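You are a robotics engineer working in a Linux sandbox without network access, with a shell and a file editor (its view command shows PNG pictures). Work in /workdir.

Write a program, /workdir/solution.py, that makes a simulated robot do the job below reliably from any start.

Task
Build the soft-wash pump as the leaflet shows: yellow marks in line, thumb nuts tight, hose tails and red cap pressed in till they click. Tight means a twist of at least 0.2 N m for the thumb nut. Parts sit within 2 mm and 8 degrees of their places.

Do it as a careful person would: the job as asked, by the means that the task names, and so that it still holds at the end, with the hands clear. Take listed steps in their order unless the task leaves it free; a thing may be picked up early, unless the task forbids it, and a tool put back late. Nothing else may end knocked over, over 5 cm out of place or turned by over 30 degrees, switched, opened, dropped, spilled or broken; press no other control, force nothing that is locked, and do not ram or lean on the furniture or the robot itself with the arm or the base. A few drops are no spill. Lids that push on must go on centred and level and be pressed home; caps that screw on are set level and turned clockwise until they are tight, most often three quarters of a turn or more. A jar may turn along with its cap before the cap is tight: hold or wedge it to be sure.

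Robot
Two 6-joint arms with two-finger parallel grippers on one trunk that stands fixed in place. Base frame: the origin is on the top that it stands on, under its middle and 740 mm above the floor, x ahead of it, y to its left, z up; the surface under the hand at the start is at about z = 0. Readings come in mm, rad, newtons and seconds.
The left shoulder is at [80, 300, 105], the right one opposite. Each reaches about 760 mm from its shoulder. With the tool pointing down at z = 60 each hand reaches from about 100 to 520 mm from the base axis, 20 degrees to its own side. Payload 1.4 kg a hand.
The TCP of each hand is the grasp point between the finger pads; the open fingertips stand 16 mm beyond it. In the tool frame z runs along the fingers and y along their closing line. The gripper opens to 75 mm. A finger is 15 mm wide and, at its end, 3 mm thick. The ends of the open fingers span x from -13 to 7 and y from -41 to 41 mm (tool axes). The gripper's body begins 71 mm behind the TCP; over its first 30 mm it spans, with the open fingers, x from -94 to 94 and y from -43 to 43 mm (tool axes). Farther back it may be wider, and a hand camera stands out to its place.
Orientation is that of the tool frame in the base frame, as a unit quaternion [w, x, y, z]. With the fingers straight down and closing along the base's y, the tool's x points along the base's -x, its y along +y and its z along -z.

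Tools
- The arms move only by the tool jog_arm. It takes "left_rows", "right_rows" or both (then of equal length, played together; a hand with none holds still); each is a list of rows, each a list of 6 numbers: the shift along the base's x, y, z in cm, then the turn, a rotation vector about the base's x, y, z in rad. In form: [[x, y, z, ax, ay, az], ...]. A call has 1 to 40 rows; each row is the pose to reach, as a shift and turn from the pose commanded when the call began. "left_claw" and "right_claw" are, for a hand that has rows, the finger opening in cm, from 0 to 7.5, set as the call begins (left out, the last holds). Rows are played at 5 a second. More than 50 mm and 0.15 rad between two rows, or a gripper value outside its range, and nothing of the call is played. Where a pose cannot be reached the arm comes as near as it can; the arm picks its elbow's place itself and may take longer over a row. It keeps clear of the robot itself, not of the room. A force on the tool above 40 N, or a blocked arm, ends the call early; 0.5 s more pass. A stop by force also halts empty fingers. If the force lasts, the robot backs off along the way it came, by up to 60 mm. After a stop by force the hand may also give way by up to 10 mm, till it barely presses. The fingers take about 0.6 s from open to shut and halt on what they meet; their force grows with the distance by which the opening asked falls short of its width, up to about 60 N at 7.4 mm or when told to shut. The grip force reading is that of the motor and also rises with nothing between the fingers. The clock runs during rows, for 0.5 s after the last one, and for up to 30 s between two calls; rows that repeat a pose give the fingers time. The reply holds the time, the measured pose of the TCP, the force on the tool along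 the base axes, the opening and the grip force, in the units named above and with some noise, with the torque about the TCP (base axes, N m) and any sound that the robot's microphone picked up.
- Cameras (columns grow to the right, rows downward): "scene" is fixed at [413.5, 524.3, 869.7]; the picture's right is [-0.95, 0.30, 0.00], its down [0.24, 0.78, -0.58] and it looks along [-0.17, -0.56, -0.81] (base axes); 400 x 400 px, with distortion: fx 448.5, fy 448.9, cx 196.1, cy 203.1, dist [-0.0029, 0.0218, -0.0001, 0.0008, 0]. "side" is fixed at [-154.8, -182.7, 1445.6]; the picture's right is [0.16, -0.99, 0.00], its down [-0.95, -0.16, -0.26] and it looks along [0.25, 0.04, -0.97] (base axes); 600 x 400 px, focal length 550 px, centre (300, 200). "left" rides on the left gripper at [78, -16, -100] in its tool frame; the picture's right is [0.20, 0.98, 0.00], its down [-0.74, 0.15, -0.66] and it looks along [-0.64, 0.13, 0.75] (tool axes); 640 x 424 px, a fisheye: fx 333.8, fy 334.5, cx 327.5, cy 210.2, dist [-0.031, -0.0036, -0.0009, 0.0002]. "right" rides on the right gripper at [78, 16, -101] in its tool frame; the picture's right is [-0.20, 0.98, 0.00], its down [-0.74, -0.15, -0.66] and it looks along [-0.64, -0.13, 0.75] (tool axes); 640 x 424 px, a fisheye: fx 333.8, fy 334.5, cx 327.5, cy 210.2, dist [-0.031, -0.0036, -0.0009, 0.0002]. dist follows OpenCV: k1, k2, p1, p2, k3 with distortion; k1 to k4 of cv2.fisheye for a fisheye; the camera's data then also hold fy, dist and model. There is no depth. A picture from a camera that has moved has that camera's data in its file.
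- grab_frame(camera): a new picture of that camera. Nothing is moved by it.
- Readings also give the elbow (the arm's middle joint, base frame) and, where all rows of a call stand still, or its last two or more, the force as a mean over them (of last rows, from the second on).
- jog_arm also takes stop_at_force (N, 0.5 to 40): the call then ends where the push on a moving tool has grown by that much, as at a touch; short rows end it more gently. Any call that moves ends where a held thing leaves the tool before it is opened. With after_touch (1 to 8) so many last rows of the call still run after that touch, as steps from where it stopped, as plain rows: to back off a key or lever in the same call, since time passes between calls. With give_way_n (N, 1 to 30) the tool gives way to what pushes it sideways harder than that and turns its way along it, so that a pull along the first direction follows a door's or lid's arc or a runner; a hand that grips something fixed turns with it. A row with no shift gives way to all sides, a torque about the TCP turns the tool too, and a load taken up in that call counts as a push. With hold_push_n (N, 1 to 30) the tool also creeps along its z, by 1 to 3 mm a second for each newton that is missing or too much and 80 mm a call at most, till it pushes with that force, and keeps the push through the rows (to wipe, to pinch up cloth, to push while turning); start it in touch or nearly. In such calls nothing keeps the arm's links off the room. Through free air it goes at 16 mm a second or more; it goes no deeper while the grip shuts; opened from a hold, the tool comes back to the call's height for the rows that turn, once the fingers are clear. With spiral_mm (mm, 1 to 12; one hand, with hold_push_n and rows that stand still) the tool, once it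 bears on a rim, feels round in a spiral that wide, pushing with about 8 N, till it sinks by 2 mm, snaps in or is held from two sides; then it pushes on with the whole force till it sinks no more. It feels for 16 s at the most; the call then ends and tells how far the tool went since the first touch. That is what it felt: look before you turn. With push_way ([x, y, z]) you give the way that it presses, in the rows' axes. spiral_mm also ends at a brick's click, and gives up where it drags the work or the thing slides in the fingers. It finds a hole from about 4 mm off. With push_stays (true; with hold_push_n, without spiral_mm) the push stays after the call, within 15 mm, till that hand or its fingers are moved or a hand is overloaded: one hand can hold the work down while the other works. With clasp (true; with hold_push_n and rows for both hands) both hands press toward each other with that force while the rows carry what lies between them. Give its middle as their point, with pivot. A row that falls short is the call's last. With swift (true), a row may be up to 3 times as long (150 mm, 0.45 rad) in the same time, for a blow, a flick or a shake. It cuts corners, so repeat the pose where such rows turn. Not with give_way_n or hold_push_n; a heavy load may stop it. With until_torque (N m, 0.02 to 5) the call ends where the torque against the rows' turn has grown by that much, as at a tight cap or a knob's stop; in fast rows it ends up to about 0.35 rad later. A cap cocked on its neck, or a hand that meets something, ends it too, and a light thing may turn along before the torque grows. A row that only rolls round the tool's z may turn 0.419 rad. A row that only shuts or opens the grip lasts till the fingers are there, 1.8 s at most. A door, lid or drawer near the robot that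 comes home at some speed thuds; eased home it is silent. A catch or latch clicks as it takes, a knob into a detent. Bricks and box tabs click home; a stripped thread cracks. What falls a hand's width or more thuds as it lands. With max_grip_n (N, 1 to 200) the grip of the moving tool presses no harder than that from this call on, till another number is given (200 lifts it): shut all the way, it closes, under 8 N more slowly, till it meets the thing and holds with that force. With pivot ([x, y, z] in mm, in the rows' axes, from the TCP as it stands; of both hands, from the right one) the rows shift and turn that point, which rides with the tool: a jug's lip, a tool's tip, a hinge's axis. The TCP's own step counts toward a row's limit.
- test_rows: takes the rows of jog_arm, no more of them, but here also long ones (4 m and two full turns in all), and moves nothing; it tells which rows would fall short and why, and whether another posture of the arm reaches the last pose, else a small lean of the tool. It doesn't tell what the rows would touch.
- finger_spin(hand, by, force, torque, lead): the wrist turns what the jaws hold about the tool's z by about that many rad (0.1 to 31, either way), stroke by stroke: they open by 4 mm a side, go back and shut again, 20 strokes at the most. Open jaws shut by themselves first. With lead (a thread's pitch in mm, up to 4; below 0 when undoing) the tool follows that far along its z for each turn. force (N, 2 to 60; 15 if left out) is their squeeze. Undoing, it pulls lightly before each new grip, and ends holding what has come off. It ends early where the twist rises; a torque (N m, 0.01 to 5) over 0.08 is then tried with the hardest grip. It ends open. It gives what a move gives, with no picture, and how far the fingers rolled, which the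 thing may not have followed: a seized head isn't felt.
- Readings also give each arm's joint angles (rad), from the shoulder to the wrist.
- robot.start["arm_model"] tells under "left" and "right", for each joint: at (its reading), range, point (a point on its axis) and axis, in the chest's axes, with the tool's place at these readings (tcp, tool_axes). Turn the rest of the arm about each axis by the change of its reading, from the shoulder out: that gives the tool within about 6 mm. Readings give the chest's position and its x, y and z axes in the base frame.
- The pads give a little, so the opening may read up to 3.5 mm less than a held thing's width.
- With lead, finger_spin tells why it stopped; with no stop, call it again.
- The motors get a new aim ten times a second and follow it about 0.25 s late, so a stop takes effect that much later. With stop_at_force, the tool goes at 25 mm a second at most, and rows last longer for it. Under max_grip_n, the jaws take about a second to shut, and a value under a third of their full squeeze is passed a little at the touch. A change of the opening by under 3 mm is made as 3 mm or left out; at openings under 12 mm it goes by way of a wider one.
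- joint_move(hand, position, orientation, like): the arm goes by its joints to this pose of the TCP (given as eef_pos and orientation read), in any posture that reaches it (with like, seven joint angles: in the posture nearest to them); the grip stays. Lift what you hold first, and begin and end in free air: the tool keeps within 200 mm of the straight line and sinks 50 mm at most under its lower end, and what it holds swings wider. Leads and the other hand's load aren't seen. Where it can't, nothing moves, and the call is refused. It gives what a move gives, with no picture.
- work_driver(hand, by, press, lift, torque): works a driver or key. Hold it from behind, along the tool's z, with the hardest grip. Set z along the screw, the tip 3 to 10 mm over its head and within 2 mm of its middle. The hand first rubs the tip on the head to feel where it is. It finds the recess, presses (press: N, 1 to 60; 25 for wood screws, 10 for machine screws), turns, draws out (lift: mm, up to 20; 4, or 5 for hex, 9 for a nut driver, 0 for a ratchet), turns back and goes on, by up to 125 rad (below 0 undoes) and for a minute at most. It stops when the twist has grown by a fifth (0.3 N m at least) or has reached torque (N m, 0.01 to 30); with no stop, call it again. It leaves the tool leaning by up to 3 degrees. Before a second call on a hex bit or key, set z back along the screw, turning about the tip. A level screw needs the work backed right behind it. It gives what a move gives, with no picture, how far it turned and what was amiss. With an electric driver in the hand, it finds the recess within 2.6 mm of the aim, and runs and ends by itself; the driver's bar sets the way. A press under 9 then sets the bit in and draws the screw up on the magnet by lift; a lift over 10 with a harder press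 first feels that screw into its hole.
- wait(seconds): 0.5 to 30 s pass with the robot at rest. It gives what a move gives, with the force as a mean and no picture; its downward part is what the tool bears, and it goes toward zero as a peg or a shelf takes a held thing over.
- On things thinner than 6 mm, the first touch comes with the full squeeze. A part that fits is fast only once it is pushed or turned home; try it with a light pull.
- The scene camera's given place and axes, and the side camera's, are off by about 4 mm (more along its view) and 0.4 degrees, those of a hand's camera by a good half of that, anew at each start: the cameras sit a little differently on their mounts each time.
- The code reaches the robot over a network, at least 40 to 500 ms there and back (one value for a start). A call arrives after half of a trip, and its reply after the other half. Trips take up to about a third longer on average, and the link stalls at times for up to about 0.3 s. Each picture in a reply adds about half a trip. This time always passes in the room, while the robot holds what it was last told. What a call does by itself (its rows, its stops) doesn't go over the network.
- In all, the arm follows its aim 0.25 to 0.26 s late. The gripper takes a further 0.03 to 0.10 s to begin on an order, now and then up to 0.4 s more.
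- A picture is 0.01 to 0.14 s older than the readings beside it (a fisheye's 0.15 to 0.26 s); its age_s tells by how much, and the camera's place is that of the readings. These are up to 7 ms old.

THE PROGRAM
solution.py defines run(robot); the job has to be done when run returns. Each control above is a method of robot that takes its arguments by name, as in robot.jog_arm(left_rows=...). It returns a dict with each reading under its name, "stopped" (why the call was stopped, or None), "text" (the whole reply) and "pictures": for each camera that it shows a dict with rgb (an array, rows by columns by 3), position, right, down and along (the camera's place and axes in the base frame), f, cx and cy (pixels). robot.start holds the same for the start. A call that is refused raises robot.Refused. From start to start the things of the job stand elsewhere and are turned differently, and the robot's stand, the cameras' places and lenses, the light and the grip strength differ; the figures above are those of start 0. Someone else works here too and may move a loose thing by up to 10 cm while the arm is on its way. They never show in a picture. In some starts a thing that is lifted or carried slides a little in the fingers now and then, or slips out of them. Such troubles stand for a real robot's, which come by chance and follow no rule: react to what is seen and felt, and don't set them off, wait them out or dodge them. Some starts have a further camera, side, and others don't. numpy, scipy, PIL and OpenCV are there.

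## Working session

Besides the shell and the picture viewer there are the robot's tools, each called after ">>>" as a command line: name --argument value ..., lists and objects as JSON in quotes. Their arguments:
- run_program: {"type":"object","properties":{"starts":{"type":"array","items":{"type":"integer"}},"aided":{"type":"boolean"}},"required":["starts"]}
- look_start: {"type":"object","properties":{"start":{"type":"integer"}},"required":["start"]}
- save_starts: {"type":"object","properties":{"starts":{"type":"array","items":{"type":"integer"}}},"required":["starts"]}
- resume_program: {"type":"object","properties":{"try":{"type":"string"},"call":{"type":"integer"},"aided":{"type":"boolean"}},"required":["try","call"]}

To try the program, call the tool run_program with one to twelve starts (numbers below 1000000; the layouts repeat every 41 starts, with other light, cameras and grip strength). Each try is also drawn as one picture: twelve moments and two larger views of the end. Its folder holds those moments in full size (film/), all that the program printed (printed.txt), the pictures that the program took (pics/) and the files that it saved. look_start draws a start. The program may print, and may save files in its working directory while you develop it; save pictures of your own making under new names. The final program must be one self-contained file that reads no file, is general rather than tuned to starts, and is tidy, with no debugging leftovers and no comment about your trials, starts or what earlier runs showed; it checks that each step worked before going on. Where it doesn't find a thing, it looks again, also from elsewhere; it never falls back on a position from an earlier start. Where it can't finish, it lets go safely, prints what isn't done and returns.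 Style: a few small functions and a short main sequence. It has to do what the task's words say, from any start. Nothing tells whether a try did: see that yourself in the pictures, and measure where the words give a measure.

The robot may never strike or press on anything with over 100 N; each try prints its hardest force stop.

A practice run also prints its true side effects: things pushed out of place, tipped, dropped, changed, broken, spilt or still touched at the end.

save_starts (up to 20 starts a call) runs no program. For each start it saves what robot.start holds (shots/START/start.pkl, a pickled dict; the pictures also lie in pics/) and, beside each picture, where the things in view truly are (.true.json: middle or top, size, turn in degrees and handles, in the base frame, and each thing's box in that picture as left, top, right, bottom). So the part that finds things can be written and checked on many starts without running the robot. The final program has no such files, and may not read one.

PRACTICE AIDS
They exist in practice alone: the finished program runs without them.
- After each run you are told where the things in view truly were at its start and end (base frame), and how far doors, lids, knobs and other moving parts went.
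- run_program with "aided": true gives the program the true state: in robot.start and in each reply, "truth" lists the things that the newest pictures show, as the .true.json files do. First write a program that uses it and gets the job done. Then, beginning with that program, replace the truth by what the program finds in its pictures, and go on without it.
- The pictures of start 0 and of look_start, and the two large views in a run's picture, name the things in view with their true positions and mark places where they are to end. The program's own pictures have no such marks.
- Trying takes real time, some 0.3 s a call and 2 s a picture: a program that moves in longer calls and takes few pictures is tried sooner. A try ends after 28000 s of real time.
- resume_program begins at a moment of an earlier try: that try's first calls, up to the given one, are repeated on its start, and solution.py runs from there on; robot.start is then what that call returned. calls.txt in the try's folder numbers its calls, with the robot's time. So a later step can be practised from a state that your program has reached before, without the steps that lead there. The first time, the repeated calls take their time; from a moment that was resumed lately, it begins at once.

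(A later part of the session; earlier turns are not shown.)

```bash
cd /workdir && cat src/c_vision.py src/d_chain.py
```

```text
# ---------------------------------------------------------------- pictures

class Shot:
    """A picture of a hand camera, with the pose from which it was taken."""

    def __init__(self, picture):
        self.rgb = cv2.GaussianBlur(picture["rgb"].astype(np.float32), (0, 0), 0.7)
        self.focal = np.array([picture["f"], picture["fy"]])
        self.centre = np.array([picture["cx"], picture["cy"]])
        self.bend = np.r_[np.array(picture["dist"])[::-1], 1.0]
        axes = np.array([picture["right"], picture["down"], picture["along"]]).T
        self.read = pose(Rotation.from_matrix(axes).as_matrix(), picture["position"])
        self.frame = self.read
        self.masked = np.zeros(self.rgb.shape[:2], bool)
        self.arm = self.angles = self.hues = None
        self.fingers = []

    def placed(self):
        """Sets the camera's pose by what is now known of the arm's errors."""
        self.frame = self.arm.tool(self.angles) @ self.arm.lens()
        return self

    def close_up(self):
        """The same shot for things between the fingers, which hide only what lies behind them."""
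        view, tool = copy.copy(self), self.arm.tool(self.angles)
        view.masked = np.zeros_like(self.masked)
        view.fingers = [(block, tool @ at) for block, at in self.arm.fingers(self.gap + 1)]
        return view

    def project(self, points):
        local = apply(inv(self.frame), np.atleast_2d(points))
        angle = np.arctan2(np.hypot(local[:, 0], local[:, 1]), local[:, 2])
        angle = np.minimum(angle, 1.5)
        return unit(local[:, :2]) * (angle * np.polyval(self.bend, angle ** 2))[:, None] * self.focal + self.centre

    def rays(self, pixels):
        flat = (np.atleast_2d(pixels) - self.centre) / self.focal
        angle = size = np.hypot(flat[:, 0], flat[:, 1])
        for _ in range(6):
            angle = size / np.polyval(self.bend, angle ** 2)
        return np.c_[unit(flat) * np.sin(angle)[:, None], np.cos(angle)] @ self.frame[:3, :3].T

    def on_level(self, pixels, height):
        rays = self.rays(pixels)
        return self.frame[:3, 3] + rays * ((height - self.frame[2, 3]) / np.minimum(rays[:, 2:], -1e-3))

    def shows(self, pixels):
        rows, columns = self.masked.shape
        column, row = np.round(pixels).astype(int).T
        inside = (column > 2) & (column < columns - 3) & (row > 2) & (row < rows - 3)
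        inside &= np.hypot(*((pixels - self.centre) / self.focal).T) < 0.97
        return inside & ~self.masked[row.clip(0, rows - 1), column.clip(0, columns - 1)]

    def sample(self, pixels, image=None):
        pixels = pixels.astype(np.float32)
        return cv2.remap(self.rgb if image is None else image, pixels[..., 0], pixels[..., 1], cv2.INTER_CUBIC,
                         borderMode=cv2.BORDER_REPLICATE)

    def outline(self, bodies, others=()):
        """The edges of the bodies that are in view: their points, pixels and normals in the picture."""
        eye = self.frame[:3, 3]
        found = [(frame, *shape.edges(apply(inv(frame), eye))) for shape, frame in bodies]
        points = np.vstack([apply(frame, p) for frame, p, _ in found])
        tangents = np.vstack([t @ frame[:3, :3].T for frame, _, t in found])
        pixels = self.project(points)
        seen = self.shows(pixels)
        for group, skin in ((bodies, 0.35), ([*others, *self.fingers], -1.5)):
            for shape, frame in group:
                seen[seen] = ~shape.hides(apply(inv(frame), eye), apply(inv(frame), points[seen]), skin)
        along = unit(self.project(points[seen] + 0.1 * tangents[seen]) - pixels[seen])
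        return points[seen], pixels[seen], along[:, ::-1] * (-1, 1)

    def nearest_edges(self, pixels, normals, reach):
        """Along each normal, the offset to the most likely edge and how strong that edge is."""
        steps = np.arange(-reach - 1, reach + 1.01, 0.5)
        line = pixels[:, None] + steps[:, None] * normals[:, None]
        side = (normals[:, ::-1] * (-1, 1))[:, None]
        profile = sum(self.sample(line + k * side) for k in (-1.2, 0, 1.2)) / 3
        slope = np.linalg.norm(profile[:, 2:] - profile[:, :-2], axis=2)
        before, at, after = slope[:, :-2], slope[:, 1:-1], slope[:, 2:]
        merit = ((at > before) & (at >= after)) * np.minimum(at, 20) * np.exp(-(steps[2:-2] / reach) ** 2)
        best = np.arange(len(pixels)), merit.argmax(1)
        fine = 0.25 * (before - after)[best] / np.minimum((before + after - 2 * at)[best], -1e-6)
        return steps[2:-2][best[1]] + fine.clip(-0.25, 0.25), at[best] * (merit[best] > 0)

    def best_shift(self, pixels, normals, reach, slack=3):
        """The shift of an outline at which it meets the most edges that run its way, and its score."""
        low = np.floor(pixels.min(0)).astype(int) - reach - 4
        size = np.ceil(pixels.max(0)).astype(int) + reach + 5 - low
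        window = cv2.warpAffine(self.rgb, np.c_[np.eye(2), -low], tuple(size), borderMode=cv2.BORDER_REPLICATE)
        dx, dy = (cv2.Sobel(window, -1, *order, scale=0.125) for order in ((1, 0), (0, 1)))
        xx, xy, yy = (dx * dx).sum(2), (dx * dy).sum(2), (dy * dy).sum(2)
        strength, way = np.sqrt(xx + yy), 0.5 * np.arctan2(2 * xy, xx - yy)
        strength = strength / (strength + 4)
        bins = np.round(np.arctan2(normals[:, 1], normals[:, 0]) * 12 / np.pi).astype(int) % 12
        total = np.zeros((2 * reach + 1,) * 2, np.float32)
        for k in np.unique(bins):
            match = strength * np.cos(way - k * np.pi / 12) ** 8
            match = cv2.blur(cv2.dilate(match, np.ones((slack, slack))), (3, 3))
            for column, row in np.round(pixels[bins == k] - low).astype(int):
                total += match[row - reach:row + reach + 1, column - reach:column + reach + 1]
        row, column = np.unravel_index(total.argmax(), total.shape)
        return np.array([column - reach, row - reach]), total.max() / len(pixels)


class Fit:
    """A pose found in pictures, what they tell about it, and the share of edges that were met."""

    def __init__(self, frame, information, share, count):
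        self.frame, self.information, self.share, self.count = frame, information, share, count


def fit_edges(shots, bodies, frame, spread, reaches=(6, 4, 3, 2, 2), others=(), guess=None):
    """Moves the frame, in which the bodies are given, till their edges lie on those of the pictures.

    spread is how far the frame may be from the guess: six standard deviations or an information matrix.
    """
    guess = frame if guess is None else guess
    prior = spread if np.ndim(spread) == 2 else np.diag(np.array(spread, float) ** -2)
    for reach in reaches:
        rows, offsets, strengths = [], [], []
        for shot in shots:
            points, pixels, normals = shot.outline([(shape, frame @ at) for shape, at in bodies], others)
            if len(points):
                offset, strength = shot.nearest_edges(pixels, normals, reach)
                slope = np.stack([((shot.project(points + 0.1 * e) - pixels) * normals).sum(1) * 10
                                  for e in np.eye(3)], 1)
                rows.append(np.c_[slope, np.cross(points - frame[:3, 3], slope)])
                offsets.append(offset)
                strengths.append(strength)
        if sum(map(len, offsets)) < 8:
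            return Fit(frame, np.zeros((6, 6)), 0.0, 0)
        rows, offsets, strengths = np.vstack(rows), np.concatenate(offsets), np.concatenate(strengths)
        step, pull = np.zeros(6), prior @ between(frame, guess)
        for soft in (1.0, 0.6, 0.35, 0.25, 0.25):
            misses = offsets - rows @ step
            weights = np.clip((strengths - 2) / 8, 0, 1) / (1 + (misses / (soft * reach)) ** 2) ** 2
            information = rows.T @ (rows * weights[:, None])
            step = np.linalg.solve(information + prior, rows.T @ (weights * offsets) + pull)
        frame = twisted(frame, step)
    return Fit(frame, information, np.mean((np.abs(misses) < 0.9) & (strengths > 2.5)), len(misses))


def search_edges(shot, bodies, frame, reach, others=(), slack=3):
    """The frame swung about the camera to where the bodies' edges match best, and the score there."""
    _, pixels, normals = shot.outline([(shape, frame @ at) for shape, at in bodies], others)
    if len(pixels) < 8:
        return frame, 0.0
    shift, score = shot.best_shift(pixels, normals, reach, slack)
    old, new = shot.rays([pixels.mean(0), pixels.mean(0) + shift])
    return turned(frame, np.cross(old, new), shot.frame[:3, 3]), score


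# ---------------------------------------------------------------- kinematics

def spins(axis, angles):
    """Turns about the x, y or z axis (0, 1, 2), one for each angle."""
    out = np.zeros(np.shape(angles) + (3, 3))
    i, j = (axis + 1) % 3, (axis + 2) % 3
    out[..., axis, axis] = 1
    out[..., i, i] = out[..., j, j] = np.cos(angles)
    out[..., j, i] = np.sin(angles)
    out[..., i, j] = -out[..., j, i]
    return out


class Chain:
    """The six joints of an arm. All angles are zero with the arm straight up, and count about z, y, y, y, x, z."""

    AXES = (2, 1, 1, 1, 0, 2)
    LEAST_BEND = 0.45

    def __init__(self, model, chest):
        used = [0, 1, 3, 4, 5, 6]
        at, ranges, points, axes = (np.array(model[key], float)[used] for key in ("at", "range", "point", "axis"))
        zero = np.array([0, 0, 0, 0, np.pi / 2, 0])
        moved, joints, signs = np.eye(4), [], []
        for k in range(6):
            joints.append(apply(moved, points[k]) + chest)
            signs.append(np.sign((moved[:3, :3] @ axes[k])[self.AXES[k]]))
            moved = moved @ turned(np.eye(4), unit(axes[k]) * (zero[k] - at[k]), points[k])
        self.limits = np.sort((ranges - zero[:, None]) * np.array(signs)[:, None], axis=1)
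        self.limits[2, 0] = self.LEAST_BEND
        self.base = joints[0] * (1, 1, 0)
        wrist = np.array([joints[5][0], self.base[1], joints[4][2]])
        path = [self.base, *joints[1:4], wrist, wrist, apply(moved, model["tcp"]) + chest]
        self.links = np.diff(path, axis=0) * (1, 0, 1)

    def joints(self, angles):
        """The turn of the tool, and the places of the base, shoulder, elbow, wrist (three) and tool."""
        angles = np.asarray(angles)
        turn, places = np.eye(3), [np.broadcast_to(self.base, angles.shape[:-1] + (3,))]
        for k, axis in enumerate(self.AXES):
            turn = turn @ spins(axis, angles[..., k])
            places.append(places[-1] + turn @ self.links[k])
        return turn, np.stack(places, -2)

    def forward(self, angles):
        turn, places = self.joints(angles)
        out = np.zeros(turn.shape[:-2] + (4, 4))
        out[..., :3, :3], out[..., :3, 3], out[..., 3, 3] = turn, places[..., -1, :], 1
        return out

    def inverse(self, frames):
        """The angles for tool poses; out of reach, the elbow's lies beyond its limit."""
        wrist = frames[..., :3, 3] - frames[..., :3, :3] @ self.links[5] - self.base
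        swing = np.arctan2(wrist[..., 1], wrist[..., 0])
        local = spins(2, -swing) @ frames[..., :3, :3]
        pitch = np.arctan2(local[..., 0, 2], local[..., 2, 2]) % (2 * np.pi)
        side = -np.arcsin(np.clip(local[..., 1, 2], -1, 1))
        roll = np.arctan2(local[..., 1, 0], local[..., 1, 1])
        out = np.hypot(wrist[..., 0], wrist[..., 1]) - self.links[0, 0] - self.links[3, 2] * np.sin(pitch)
        rise = wrist[..., 2] - self.links[0, 2] - self.links[3, 2] * np.cos(pitch)
        upper, fore = np.linalg.norm(self.links[1:3], axis=1)
        bend = np.arccos(np.clip((out ** 2 + rise ** 2 - upper ** 2 - fore ** 2) / (2 * upper * fore), -1, 1))
        shoulder = np.arctan2(out, rise) - np.arctan2(fore * np.sin(bend), upper + fore * np.cos(bend))
        elbow = np.where(bend > 0, bend - np.arctan2(self.links[2, 0], self.links[2, 2]), -1.0)
        return np.stack([swing, shoulder, elbow, pitch - shoulder - elbow, side, roll], -1)

    def room(self, angles):
        """How far the joint that is nearest to a limit is from it; a nearly straight elbow counts as a limit."""
        return np.minimum(angles - self.limits[:, 0], self.limits[:, 1] - angles).min(-1)
```

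```bash
cd /workdir && cat src/e_arm.py src/f_scene.py src/g_moves.py
```

```text
# ---------------------------------------------------------------- the arms

FINGER = np.array([(16, -3, 2), (-10, -32, 7), (-45, -88, 21), (-54, -100, 24), (-68, -100, 24)], float)
FINGER_EDGE = 7.0


def finger_balls():
    """Balls (x, y, z, radius) that fill a finger, whose sections are (z, least x, thickness)."""
    balls = []
    for z in (14.5, 11, 7, 2, -4, -12, -22, -33, -45, -57):
        least, thick = (np.interp(-z, -FINGER[:, 0], FINGER[:, k]) for k in (1, 2))
        radius = max(1.5, thick / 2)
        balls += [(x, radius, z, radius) for x in np.linspace(least + radius, FINGER_EDGE - radius, 3 if z > 5 else 5)]
    for z in np.arange(-14, -68, -6.5):
        least, thick = (np.interp(-z, -FINGER[:, 0], FINGER[:, k]) for k in (1, 2))
        balls += [(FINGER_EDGE - 2, 2, z, 2), (FINGER_EDGE - 2, thick - 2, z, 2), (least + 2, 2, z, 2)]
    return np.array(balls)


def finger_blocks():
    blocks = []
    for (front, least, thin), (back, wide, thick) in zip(FINGER[:2], FINGER[1:]):
        blocks.append(Block((wide, 0, back), (FINGER_EDGE, thick, front),
                            ((back - front, 0, least - wide), (least, 0, front)),
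                            ((0, front - back, thick - thin), (0, thin, front))))
    return blocks


FINGER_BALLS, FINGER_BLOCKS = finger_balls(), finger_blocks()
BODY_BALLS = np.array([(x, y, -76, 12) for x in np.linspace(-88, -3, 6) for y in (-34, -12, 12, 34)]
                      + [(-44, 0, z, 32) for z in (-105, -135)] + [(-86, 0, -90, 18)]
                      + [(x, 0, -112, 16) for x in (5, 30, 55)], float)


class Arm:
    """An arm's moves and readings, and the errors between these readings and the room."""

    # joint zeros, camera shift and turn, sag of joints 2 to 5, shift and turn of the arm's foot
    SPREAD = np.r_[[0.04] * 6, [2.5] * 3, [0.005] * 3, [0.008] * 4, 8, 8, 3, 0.015, 0.015, 0.003]
    USUAL = np.r_[np.zeros(12), 0.004, 0.008, 0.003, 0.01, np.zeros(6)]
    SHAKE = np.array([0.8, 1.0, -1.0, 1.0, 1.0, 1.0])
    STIFFNESS = 1000 * np.array([80, 80, 80, 12, 12, 11.0])

    def __init__(self, robot, name):
        self.robot, self.name = robot, name
        self.side = 1 if name == "left" else -1
        self.chain = Chain(robot.start["arm_model"][name], np.array(robot.start["chest position"]))
        self.errors, self.clicks = self.USUAL, 0
        self.take(robot.start)
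        self.aim = self.angles
        self.mount = inv(self.chain.forward(self.angles)) @ Shot(robot.start["pictures"][name]).read
        self.held = self.home = self.mat_colour = None

    def take(self, reply):
        turn = Rotation.from_quat(np.roll(reply[self.name + "_orientation"], -1)).as_matrix()
        self.angles = self.chain.inverse(pose(turn, reply[self.name + "_eef_pos"]))
        self.gap = reply[self.name + "_finger_gap"]
        self.force = np.array(reply[self.name + "_wrist_force"])
        self.clicks += any(sound in reply.get("text", "") for sound in ("snap", "click"))
        self.reply = reply

    def slack(self, angles, errors):
        """How far the joints truly are from their readings: their zeros, and their sag under the arm's weight."""
        turn, places = self.chain.joints(angles)
        hand = places[..., 4, :] + 60 * turn[..., 2]
        pitch = spins(2, angles[..., 0])
        side = pitch @ spins(1, angles[..., 1:4].sum(-1))

        def lever(joint, weight, axis=pitch[..., 1]):
            return (np.cross(weight - places[..., joint, :], -UP) * axis).sum(-1)

        elbow, wrist = places[..., 2, :], places[..., 3, :]
        levers = [(lever(1, hand) + 0.8 * lever(1, wrist) + 0.8 * lever(1, elbow)) / 400,
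                  (lever(2, hand) + 0.8 * lever(2, wrist)) / 300, lever(3, hand) / 130, lever(4, hand, side[..., 0]) / 60]
        out = np.zeros(angles.shape) + errors[:6]
        out[..., 1:5] += np.stack(levers, -1) * errors[12:16]
        return out

    def foot(self, errors):
        return turned(pose(None, errors[16:19]), errors[19:22], self.chain.base)

    def tool(self, angles=None, errors=None):
        """Where the tool truly is at these readings."""
        angles = self.angles if angles is None else angles
        errors = self.errors if errors is None else errors
        return self.foot(errors) @ self.chain.forward(angles + self.slack(angles, errors))

    def lens(self, errors=None):
        return twisted(self.mount, (self.errors if errors is None else errors)[6:12])

    def solve(self, frames):
        """The readings at which the tool truly has these poses."""
        angles = self.chain.inverse(inv(self.foot(self.errors)) @ frames)
        return angles - self.slack(angles, self.errors)

    def within_limits(self, angles):
        return np.clip(angles, *(self.chain.limits + (0.05, -0.05)).T)

    def bend(self, angles, point, force):
        """How far the joints' aim has to lie beyond the angles for a point of the tool to push with the force."""
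        places = self.tool(angles + 1e-3 * np.eye(7, 6))[:, :3] @ np.r_[point, 1]
        return (places[:6] - places[6]) @ force / 1e-3 / self.STIFFNESS

    def rows(self, path):
        start = self.chain.forward(self.aim)
        rows = [between(start, frame) * (0.1, 0.1, 0.1, 1, 1, 1) for frame in self.chain.forward(np.array(path))]
        return {self.name + "_rows": np.array(rows).tolist()}

    def may_reach(self, frame):
        """Whether the robot lets the tool come to this pose, which it does not close to its own body."""
        inward = 6 * unit(self.chain.base - frame[:3, 3])
        text = self.robot.test_rows(**self.rows(np.linspace(self.aim, self.solve(shifted(frame, inward)), 5)[1:]))["text"]
        return "body" not in text or "no clear posture" not in text

    def play(self, path, **options):
        """Plays joint angles as rows; tells whether all of them were played."""
        for first in range(0, len(path), 40):
            part = path[first:first + 40]
            self.take(self.robot.jog_arm(**self.rows(part), **options))
            if self.reply["stopped"] or "out of reach" in self.reply["text"] or "the measured one" in self.reply["text"]:
                self.aim = self.angles
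                return False
            self.aim = part[-1]
        return True

    def stretch(self, start, end, pace=1.0):
        """Joint angles from start to end, in steps that one row may take."""
        frames = self.chain.forward(np.linspace(start, end, 9))
        steps = np.abs([between(a, b) for a, b in zip(frames, frames[1:])])
        size = max(np.linalg.norm(steps[:, :3], axis=1).max() / 42, np.linalg.norm(steps[:, 3:], axis=1).max() / 0.135)
        return np.linspace(start, end, int(8 * size / pace) + 2)[1:]

    def sweep(self, *stops, pace=1.0):
        stops = (self.aim,) + stops
        rows = []
        for start, end in zip(stops, stops[1:]):
            if np.abs(end - start).max() > 1e-6:
                steps = self.stretch(start, end, pace)
                before = steps[-2] if len(steps) > 1 else start
                rows += [0.6 * start + 0.4 * steps[0], *steps[:-1], 0.35 * before + 0.65 * end, end]
        return self.play(rows + [stops[-1]])

    def tremor(self, sizes):
        """Small swings of all joints, to and fro from row to row."""
        return np.outer(np.asarray(sizes) * (-1) ** np.arange(len(sizes)), self.SHAKE)

    def settle(self, size=0.02, count=10):
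        """Shakes the joints free of their friction, less and less, so that they come to rest on their aim."""
        done = self.play(self.aim + self.tremor(np.r_[np.linspace(size, 0, count + 1), 0]))
        miss = self.angles - self.aim
        self.aim = self.aim + miss * np.interp(np.abs(miss), (0.002, 0.008), (0.5, 1))
        return done

    def glide(self, frame, step=8.0, shake=0.008, **options):
        """Moves the tool straight to the pose, with a tremor that keeps the joints from sticking."""
        start = self.tool(self.aim)
        twist = between(start, frame)
        count = int(max(np.linalg.norm(twist[:3]) / step, np.linalg.norm(twist[3:]) / 0.08)) + 2
        path = self.solve(np.array([twisted(start, twist * share) for share in np.linspace(0, 1, count + 1)[1:]]))
        return self.play([*(path + self.tremor([shake] * count)), path[-1]], **options)

    def reach(self, frame, within=1.5):
        """Brings the tool to the pose as exactly as the joints' friction allows."""
        for _ in range(4):
            self.glide(frame, 4)
            note(None, 'miss', between(self.tool(), frame) * DEG)
            if np.linalg.norm(self.tool()[:3, 3] - frame[:3, 3]) < within:
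                break
            self.settle(0.014, 6)

    def grip(self, gap, rows=4, **options):
        self.play([self.aim] * rows, **{self.name + "_claw": float(np.clip(gap, 0, 75)) / 10}, **options)

    def shot(self):
        shot = Shot(self.robot.grab_frame(camera=self.name)["pictures"][self.name])
        shot.arm, shot.angles, shot.gap = self, self.angles, self.gap
        shot.frame = self.lens()
        shot.masked = self.own_outline(shot)
        return shot.placed()

    def own_outline(self, shot):
        """The pixels that the hand covers, in a shot whose frame is given in the tool's axes."""
        blocks = [[(x, y, z) for x in (9, -100) for y in (-46, 0, 46) for z in (-65, -110)]]
        for side, sections in itertools.product((-1, 1), zip(FINGER, FINGER[1:])):
            blocks.append([(x, side * (self.gap / 2 + y), z) for z, least, thick in sections
                           for x in (least, FINGER_EDGE) for y in (0, thick)])
        mask = np.zeros(shot.masked.shape, np.uint8)
        for block in blocks:
            cv2.fillConvexPoly(mask, cv2.convexHull(shot.project(block).round().astype(np.int32)), 1)
        return cv2.dilate(mask, np.ones((7, 7))) > 0

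    def fingers(self, gap):
        """The fingers as bodies in the tool's axes."""
        return [(block, pose(np.diag([1, side, 1]), (0, side * gap / 2, 0))) for side in (-1, 1) for block in FINGER_BLOCKS]

    def load(self):
        return None if self.held is None else self.held.shape.balls(self.held.frame)

    def balls(self, angles, gap, load=None):
        """The middles of balls that fill the hand and the arm at these readings, and their radii."""
        fingers = FINGER_BALLS + (0, gap / 2, 0, 0)
        hand = np.vstack([fingers, fingers * (1, -1, 1, 1), BODY_BALLS, (88, -18 * self.side, -108, 21)])
        hand = hand if load is None else np.vstack([load, hand])
        turn, places = self.chain.joints(angles + self.slack(angles, self.errors))
        middles = places[..., 6:, :] + hand[:, :3] @ np.swapaxes(turn, -1, -2)
        links = np.r_[np.eye(7)[3:5], np.linspace(np.eye(7)[2], np.eye(7)[3], 5)[:-1]] @ places
        motor = places[..., 4, :] + 64 * unit(np.cross(places[..., 4, :] - places[..., 3, :], spins(2, angles[..., 0])[..., 1]))
        middles = np.concatenate([middles, motor[..., None, :], links], -2)
        return apply(self.foot(self.errors), middles), np.r_[hand[:, 3], 44, 50, 46, [44] * 4]


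# ---------------------------------------------------------------- the bench

# What is fixed to the bench, measured from the point of its top that lies under the motor.
FLANGE, RACK_TOP, FAR = 102.0, 15.0, 2000.0
MAT_GRACE = 2.5  # the fingertips may brush the mat
MAT = Block((-400, -600, -FAR), (370, 600, FAR))
RACK = Block((-72, -314, -FAR), (80, -114, RACK_TOP))
STAND = Block((-61, -61, -FAR), (61, 61, 9))
POST = Block((-42, -42, -FAR), (42, 42, FLANGE - 10))
WALLS = [Block((-FAR, -FAR, -FAR), (FAR, -610, FAR)), Block((375, -FAR, -FAR), (FAR, FAR, FAR)),
         Block((-FAR, 680, -FAR), (FAR, FAR, 320))]
# The leaflet, from the middle of its lower edge, and the room in which it stands.
LEAFLET = Block((0, -210, -FAR), (195, 210, 272), ((-0.906, 0, 0.423), (0, 0, 0)))
LEAFLET_ROOM = Block((120, -300, -FAR), (FAR, 300, 290), ((-0.906, 0, 0.423), (120, 0, 0)))
# The robot's own mast, and the foot of an arm.
MAST = Shape(stack((FAR, 52)))
ARM_POST = Shape(stack((130, 48)))
ARM_PLATE = Block((-38, -102, -FAR), (38, 102, 6))


class Thing:
    def __init__(self, kind, frame):
        self.kind, self.frame, self.shape = kind, frame, SHAPES[kind]
        self.body = [(self.shape, np.eye(4))]
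        self.sightings, self.failed_grasps = [], []

    @property
    def middle(self):
        return apply(self.frame, UP * self.shape.height / 2)


class Scene:
    """What is known of the bench: the motor, the parts that are built on it and those that lie about."""

    def __init__(self, robot):
        self.robot = robot
        self.arms = [Arm(robot, name) for name in HANDS]
        self.motor = self.leaflet = None
        self.built = [(SHAPES["motor"], np.eye(4))]
        self.loose = []
        self.landmarks = []
        self.dice = np.random.default_rng(1)

    def other(self, arm):
        return self.arms[arm is self.arms[0]]

    def ground(self):
        return standing(self.motor.frame[:3, 3] * (1, 1, 0), heading(self.motor.frame[:3, 0]))

    def pump(self):
        return [(shape, self.motor.frame @ at) for shape, at in self.built]

    def trays(self):
        """The low, flat furniture that parts can lie on."""
        return [(RACK, self.ground())] + [(ARM_PLATE, pose(None, arm.chain.base)) for arm in self.arms]

    def uprights(self):
        robot = [(MAST, np.eye(4))] + [(ARM_POST, pose(None, arm.chain.base)) for arm in self.arms]
        leaflet = (LEAFLET_ROOM, self.ground()) if self.leaflet is None else (LEAFLET, self.ground() @ self.leaflet)
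        return [(block, self.ground()) for block in (POST, *WALLS)] + robot + [leaflet]

    def furniture(self):
        return self.trays() + self.uprights() + [(STAND, self.ground())]

    def level(self, place):
        """The height of the bench, or of the tray that lies there."""
        over = [block.offsets[2] for block, frame in self.trays() if block.distance(apply(inv(frame), place * (1, 1, 0))) < 0]
        return max(over, default=0.0)

    def bodies(self, skip=None):
        return self.pump() + [(thing.shape, thing.frame) for thing in self.loose if thing is not skip]

    def crowds(self, thing):
        """Whether the thing would lie inside one that is known."""
        return any(shape.distance(apply(inv(frame), thing.middle)) < 3 for shape, frame in self.bodies())

    def gaps(self, points, radii, bodies, enough=40.0, floor=True):
        """How far each ball is from the bench, its furniture and the bodies."""
        flat, radii = points.reshape(-1, 3), np.broadcast_to(radii, points.shape[:-1]).ravel()
        least = np.minimum(flat[:, 2] + MAT_GRACE if floor else FAR, radii + enough)
        low, high = flat.min(0), flat.max(0)
        for shape, frame in self.furniture() + bodies:
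            near = slice(None)
            if isinstance(shape, Shape) and shape is not MAST:
                size = np.hypot(shape.radius, shape.height) + enough
                if np.linalg.norm(frame[:3, 3] - frame[:3, 3].clip(low, high)) > size + radii.max():
                    continue
                near = ((flat - frame[:3, 3]) ** 2).sum(1) < (size + radii) ** 2
            least[near] = np.minimum(least[near], shape.distance(apply(inv(frame), flat[near])))
        return (least - radii).reshape(points.shape[:-1])

    def clearance(self, arm, angles, gap, bodies=None, load=None, parked=False):
        """For each posture, how far the arm and its load (balls in the tool's axes) keep from everything."""
        points, radii = arm.balls(angles, gap, load)
        radii = radii + np.where(radii > 13, 6, 0)
        least = self.gaps(points, radii, self.bodies() if bodies is None else bodies).min(-1)
        big = radii > 13
        points, radii = points[:, big], radii[big]
        other = self.other(arm)
        centres, sizes = other.balls(other.home if parked else other.aim, other.gap)
        near = (sizes > 7) & (np.linalg.norm(centres - centres.clip(points.min((0, 1)), points.max((0, 1))), axis=1) < 160)
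        for centre, size in zip(centres[near], sizes[near]):
            least = np.minimum(least, (np.linalg.norm(points - centre, axis=-1) - radii).min(-1) - size - 25)
        places = arm.chain.joints(angles)[1]
        for share in np.linspace(0, 0.8, 5):
            upper = places[:, 1:2] + share * (places[:, 2:3] - places[:, 1:2])
            least = np.minimum(least, (np.linalg.norm(points - upper, axis=-1) - radii)[:, :-6].min(-1) - 45)
        return least

    def in_sight(self, eye, points, bodies=()):
        return ~hidden(eye, points, self.furniture() + list(bodies))


def hidden(eye, points, bodies, skin=0.0):
    out = np.zeros(len(points), bool)
    for shape, frame in bodies:
        out |= shape.hides(apply(inv(frame), eye), apply(inv(frame), points), skin)
    return out


# ---------------------------------------------------------------- moving about

TUCKED = np.array([0.0, -0.1, 1.3, 1.4, 0.0, 0.0])


class Trouble(Exception):
    """A step that did not work."""


def way_is_free(scene, arm, stops):
    """Whether the arm keeps well clear on its way, and no nearer at the ends than it has to."""
    path = np.vstack([stops[0]] + [arm.stretch(a, b, 0.45) for a, b in zip(stops, stops[1:])])
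    clear = scene.clearance(arm, path, arm.gap, load=arm.load())
    run = np.r_[0, np.cumsum(np.linalg.norm(np.diff(arm.tool(path)[:, :3, 3], axis=0), axis=1))]
    wanted = np.minimum(clear[0] + 0.1 * run, clear[-1] + 0.1 * (run[-1] - run)) - 4
    return (clear >= np.minimum(wanted, 20)).all()


def lifted(scene, arm, angles):
    """The posture raised straight up till the arm is well clear, as far as its joints allow."""
    frames = np.array([shifted(arm.tool(angles), UP * height) for height in range(12, 90, 12)])
    postures = np.vstack([angles, arm.within_limits(arm.solve(frames))])
    clear = scene.clearance(arm, postures, arm.gap, load=arm.load())
    clear[np.logical_or.accumulate(clear < clear[0] - 3)] = -FAR
    return postures[np.argmax(clear.clip(None, 28))]


def route(scene, arm, start, goal):
    """Stops on a free way to the goal: straight, or drawn in toward the tucked posture."""
    for attempt in range(60):
        drawn = [end + min(1.0, 0.25 * attempt) * scene.dice.uniform(0.5, 1) * (TUCKED - end) * (0, 1, 1, 1, 0.5, 0)
                 + scene.dice.normal(0, min(0.3, 0.02 * max(0, attempt - 4)), 6) for end in (start, goal)]
        stops = [start, *(arm.within_limits(q) for q in drawn if attempt), goal]
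        if way_is_free(scene, arm, stops):
            return stops
    return None


def travel(scene, arm, goal):
    """Lifts the hand clear, takes it over the goal and lowers it there."""
    for _ in range(3):
        stops = route(scene, arm, lifted(scene, arm, arm.aim), lifted(scene, arm, goal))
        if stops is not None and arm.sweep(*stops, goal):
            return
    raise Trouble(f"the {arm.name} arm found no free way")


def park(scene, arm):
    """Tucks the arm in and swings it as far out of the way as the room allows."""
    if arm.home is None:
        postures = TUCKED + np.outer(np.linspace(0.8, 0, 5) * arm.side, np.eye(6)[0])
        arm.home = postures[np.argmax(scene.clearance(arm, postures, 75).clip(None, 25))]
    if np.abs(arm.home - arm.aim).max() > 0.1:
        travel(scene, arm, arm.home)


def take_turn(scene, arm, gap=None):
    """Parks the other arm, lifts this one clear and opens its fingers to the gap."""
    park(scene, scene.other(arm))
    arm.sweep(lifted(scene, arm, arm.aim))
    if gap is not None:
        arm.grip(gap, rows=3)


def view_postures(scene, arm, target, distance, rise=(0.7, 1.4), count=5000):
    """Free postures from which the hand's camera has the target in the clear part of its picture."""
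    draw = scene.dice.uniform
    ray = spins(2, draw(-np.pi, np.pi, count)) @ spins(1, np.pi / 2 + draw(*rise, count))
    aside = spins(0, draw(-0.44, -0.3, count)) @ spins(1, draw(-0.3, 0.3, count))
    frames = np.tile(np.eye(4), (count, 1, 1))
    frames[:, :3, :3] = ray @ spins(2, draw(-np.pi, np.pi, count)) @ aside
    frames[:, :3, 3] = target - ray[:, :, 2] * draw(*distance, (count, 1))
    angles = arm.solve(frames @ inv(arm.lens()))
    angles = angles[arm.chain.room(angles) > 0.1][:150]
    if len(angles):
        angles = angles[scene.clearance(arm, angles, arm.gap, load=arm.load()) > 20]
    return angles


def look(scene, arm):
    shot = arm.shot()
    shot.others = scene.other(arm).angles
    return shot


def look_from(scene, arm, angles):
    travel(scene, arm, angles)
    arm.settle(0.015, 6)
    return look(scene, arm)
```

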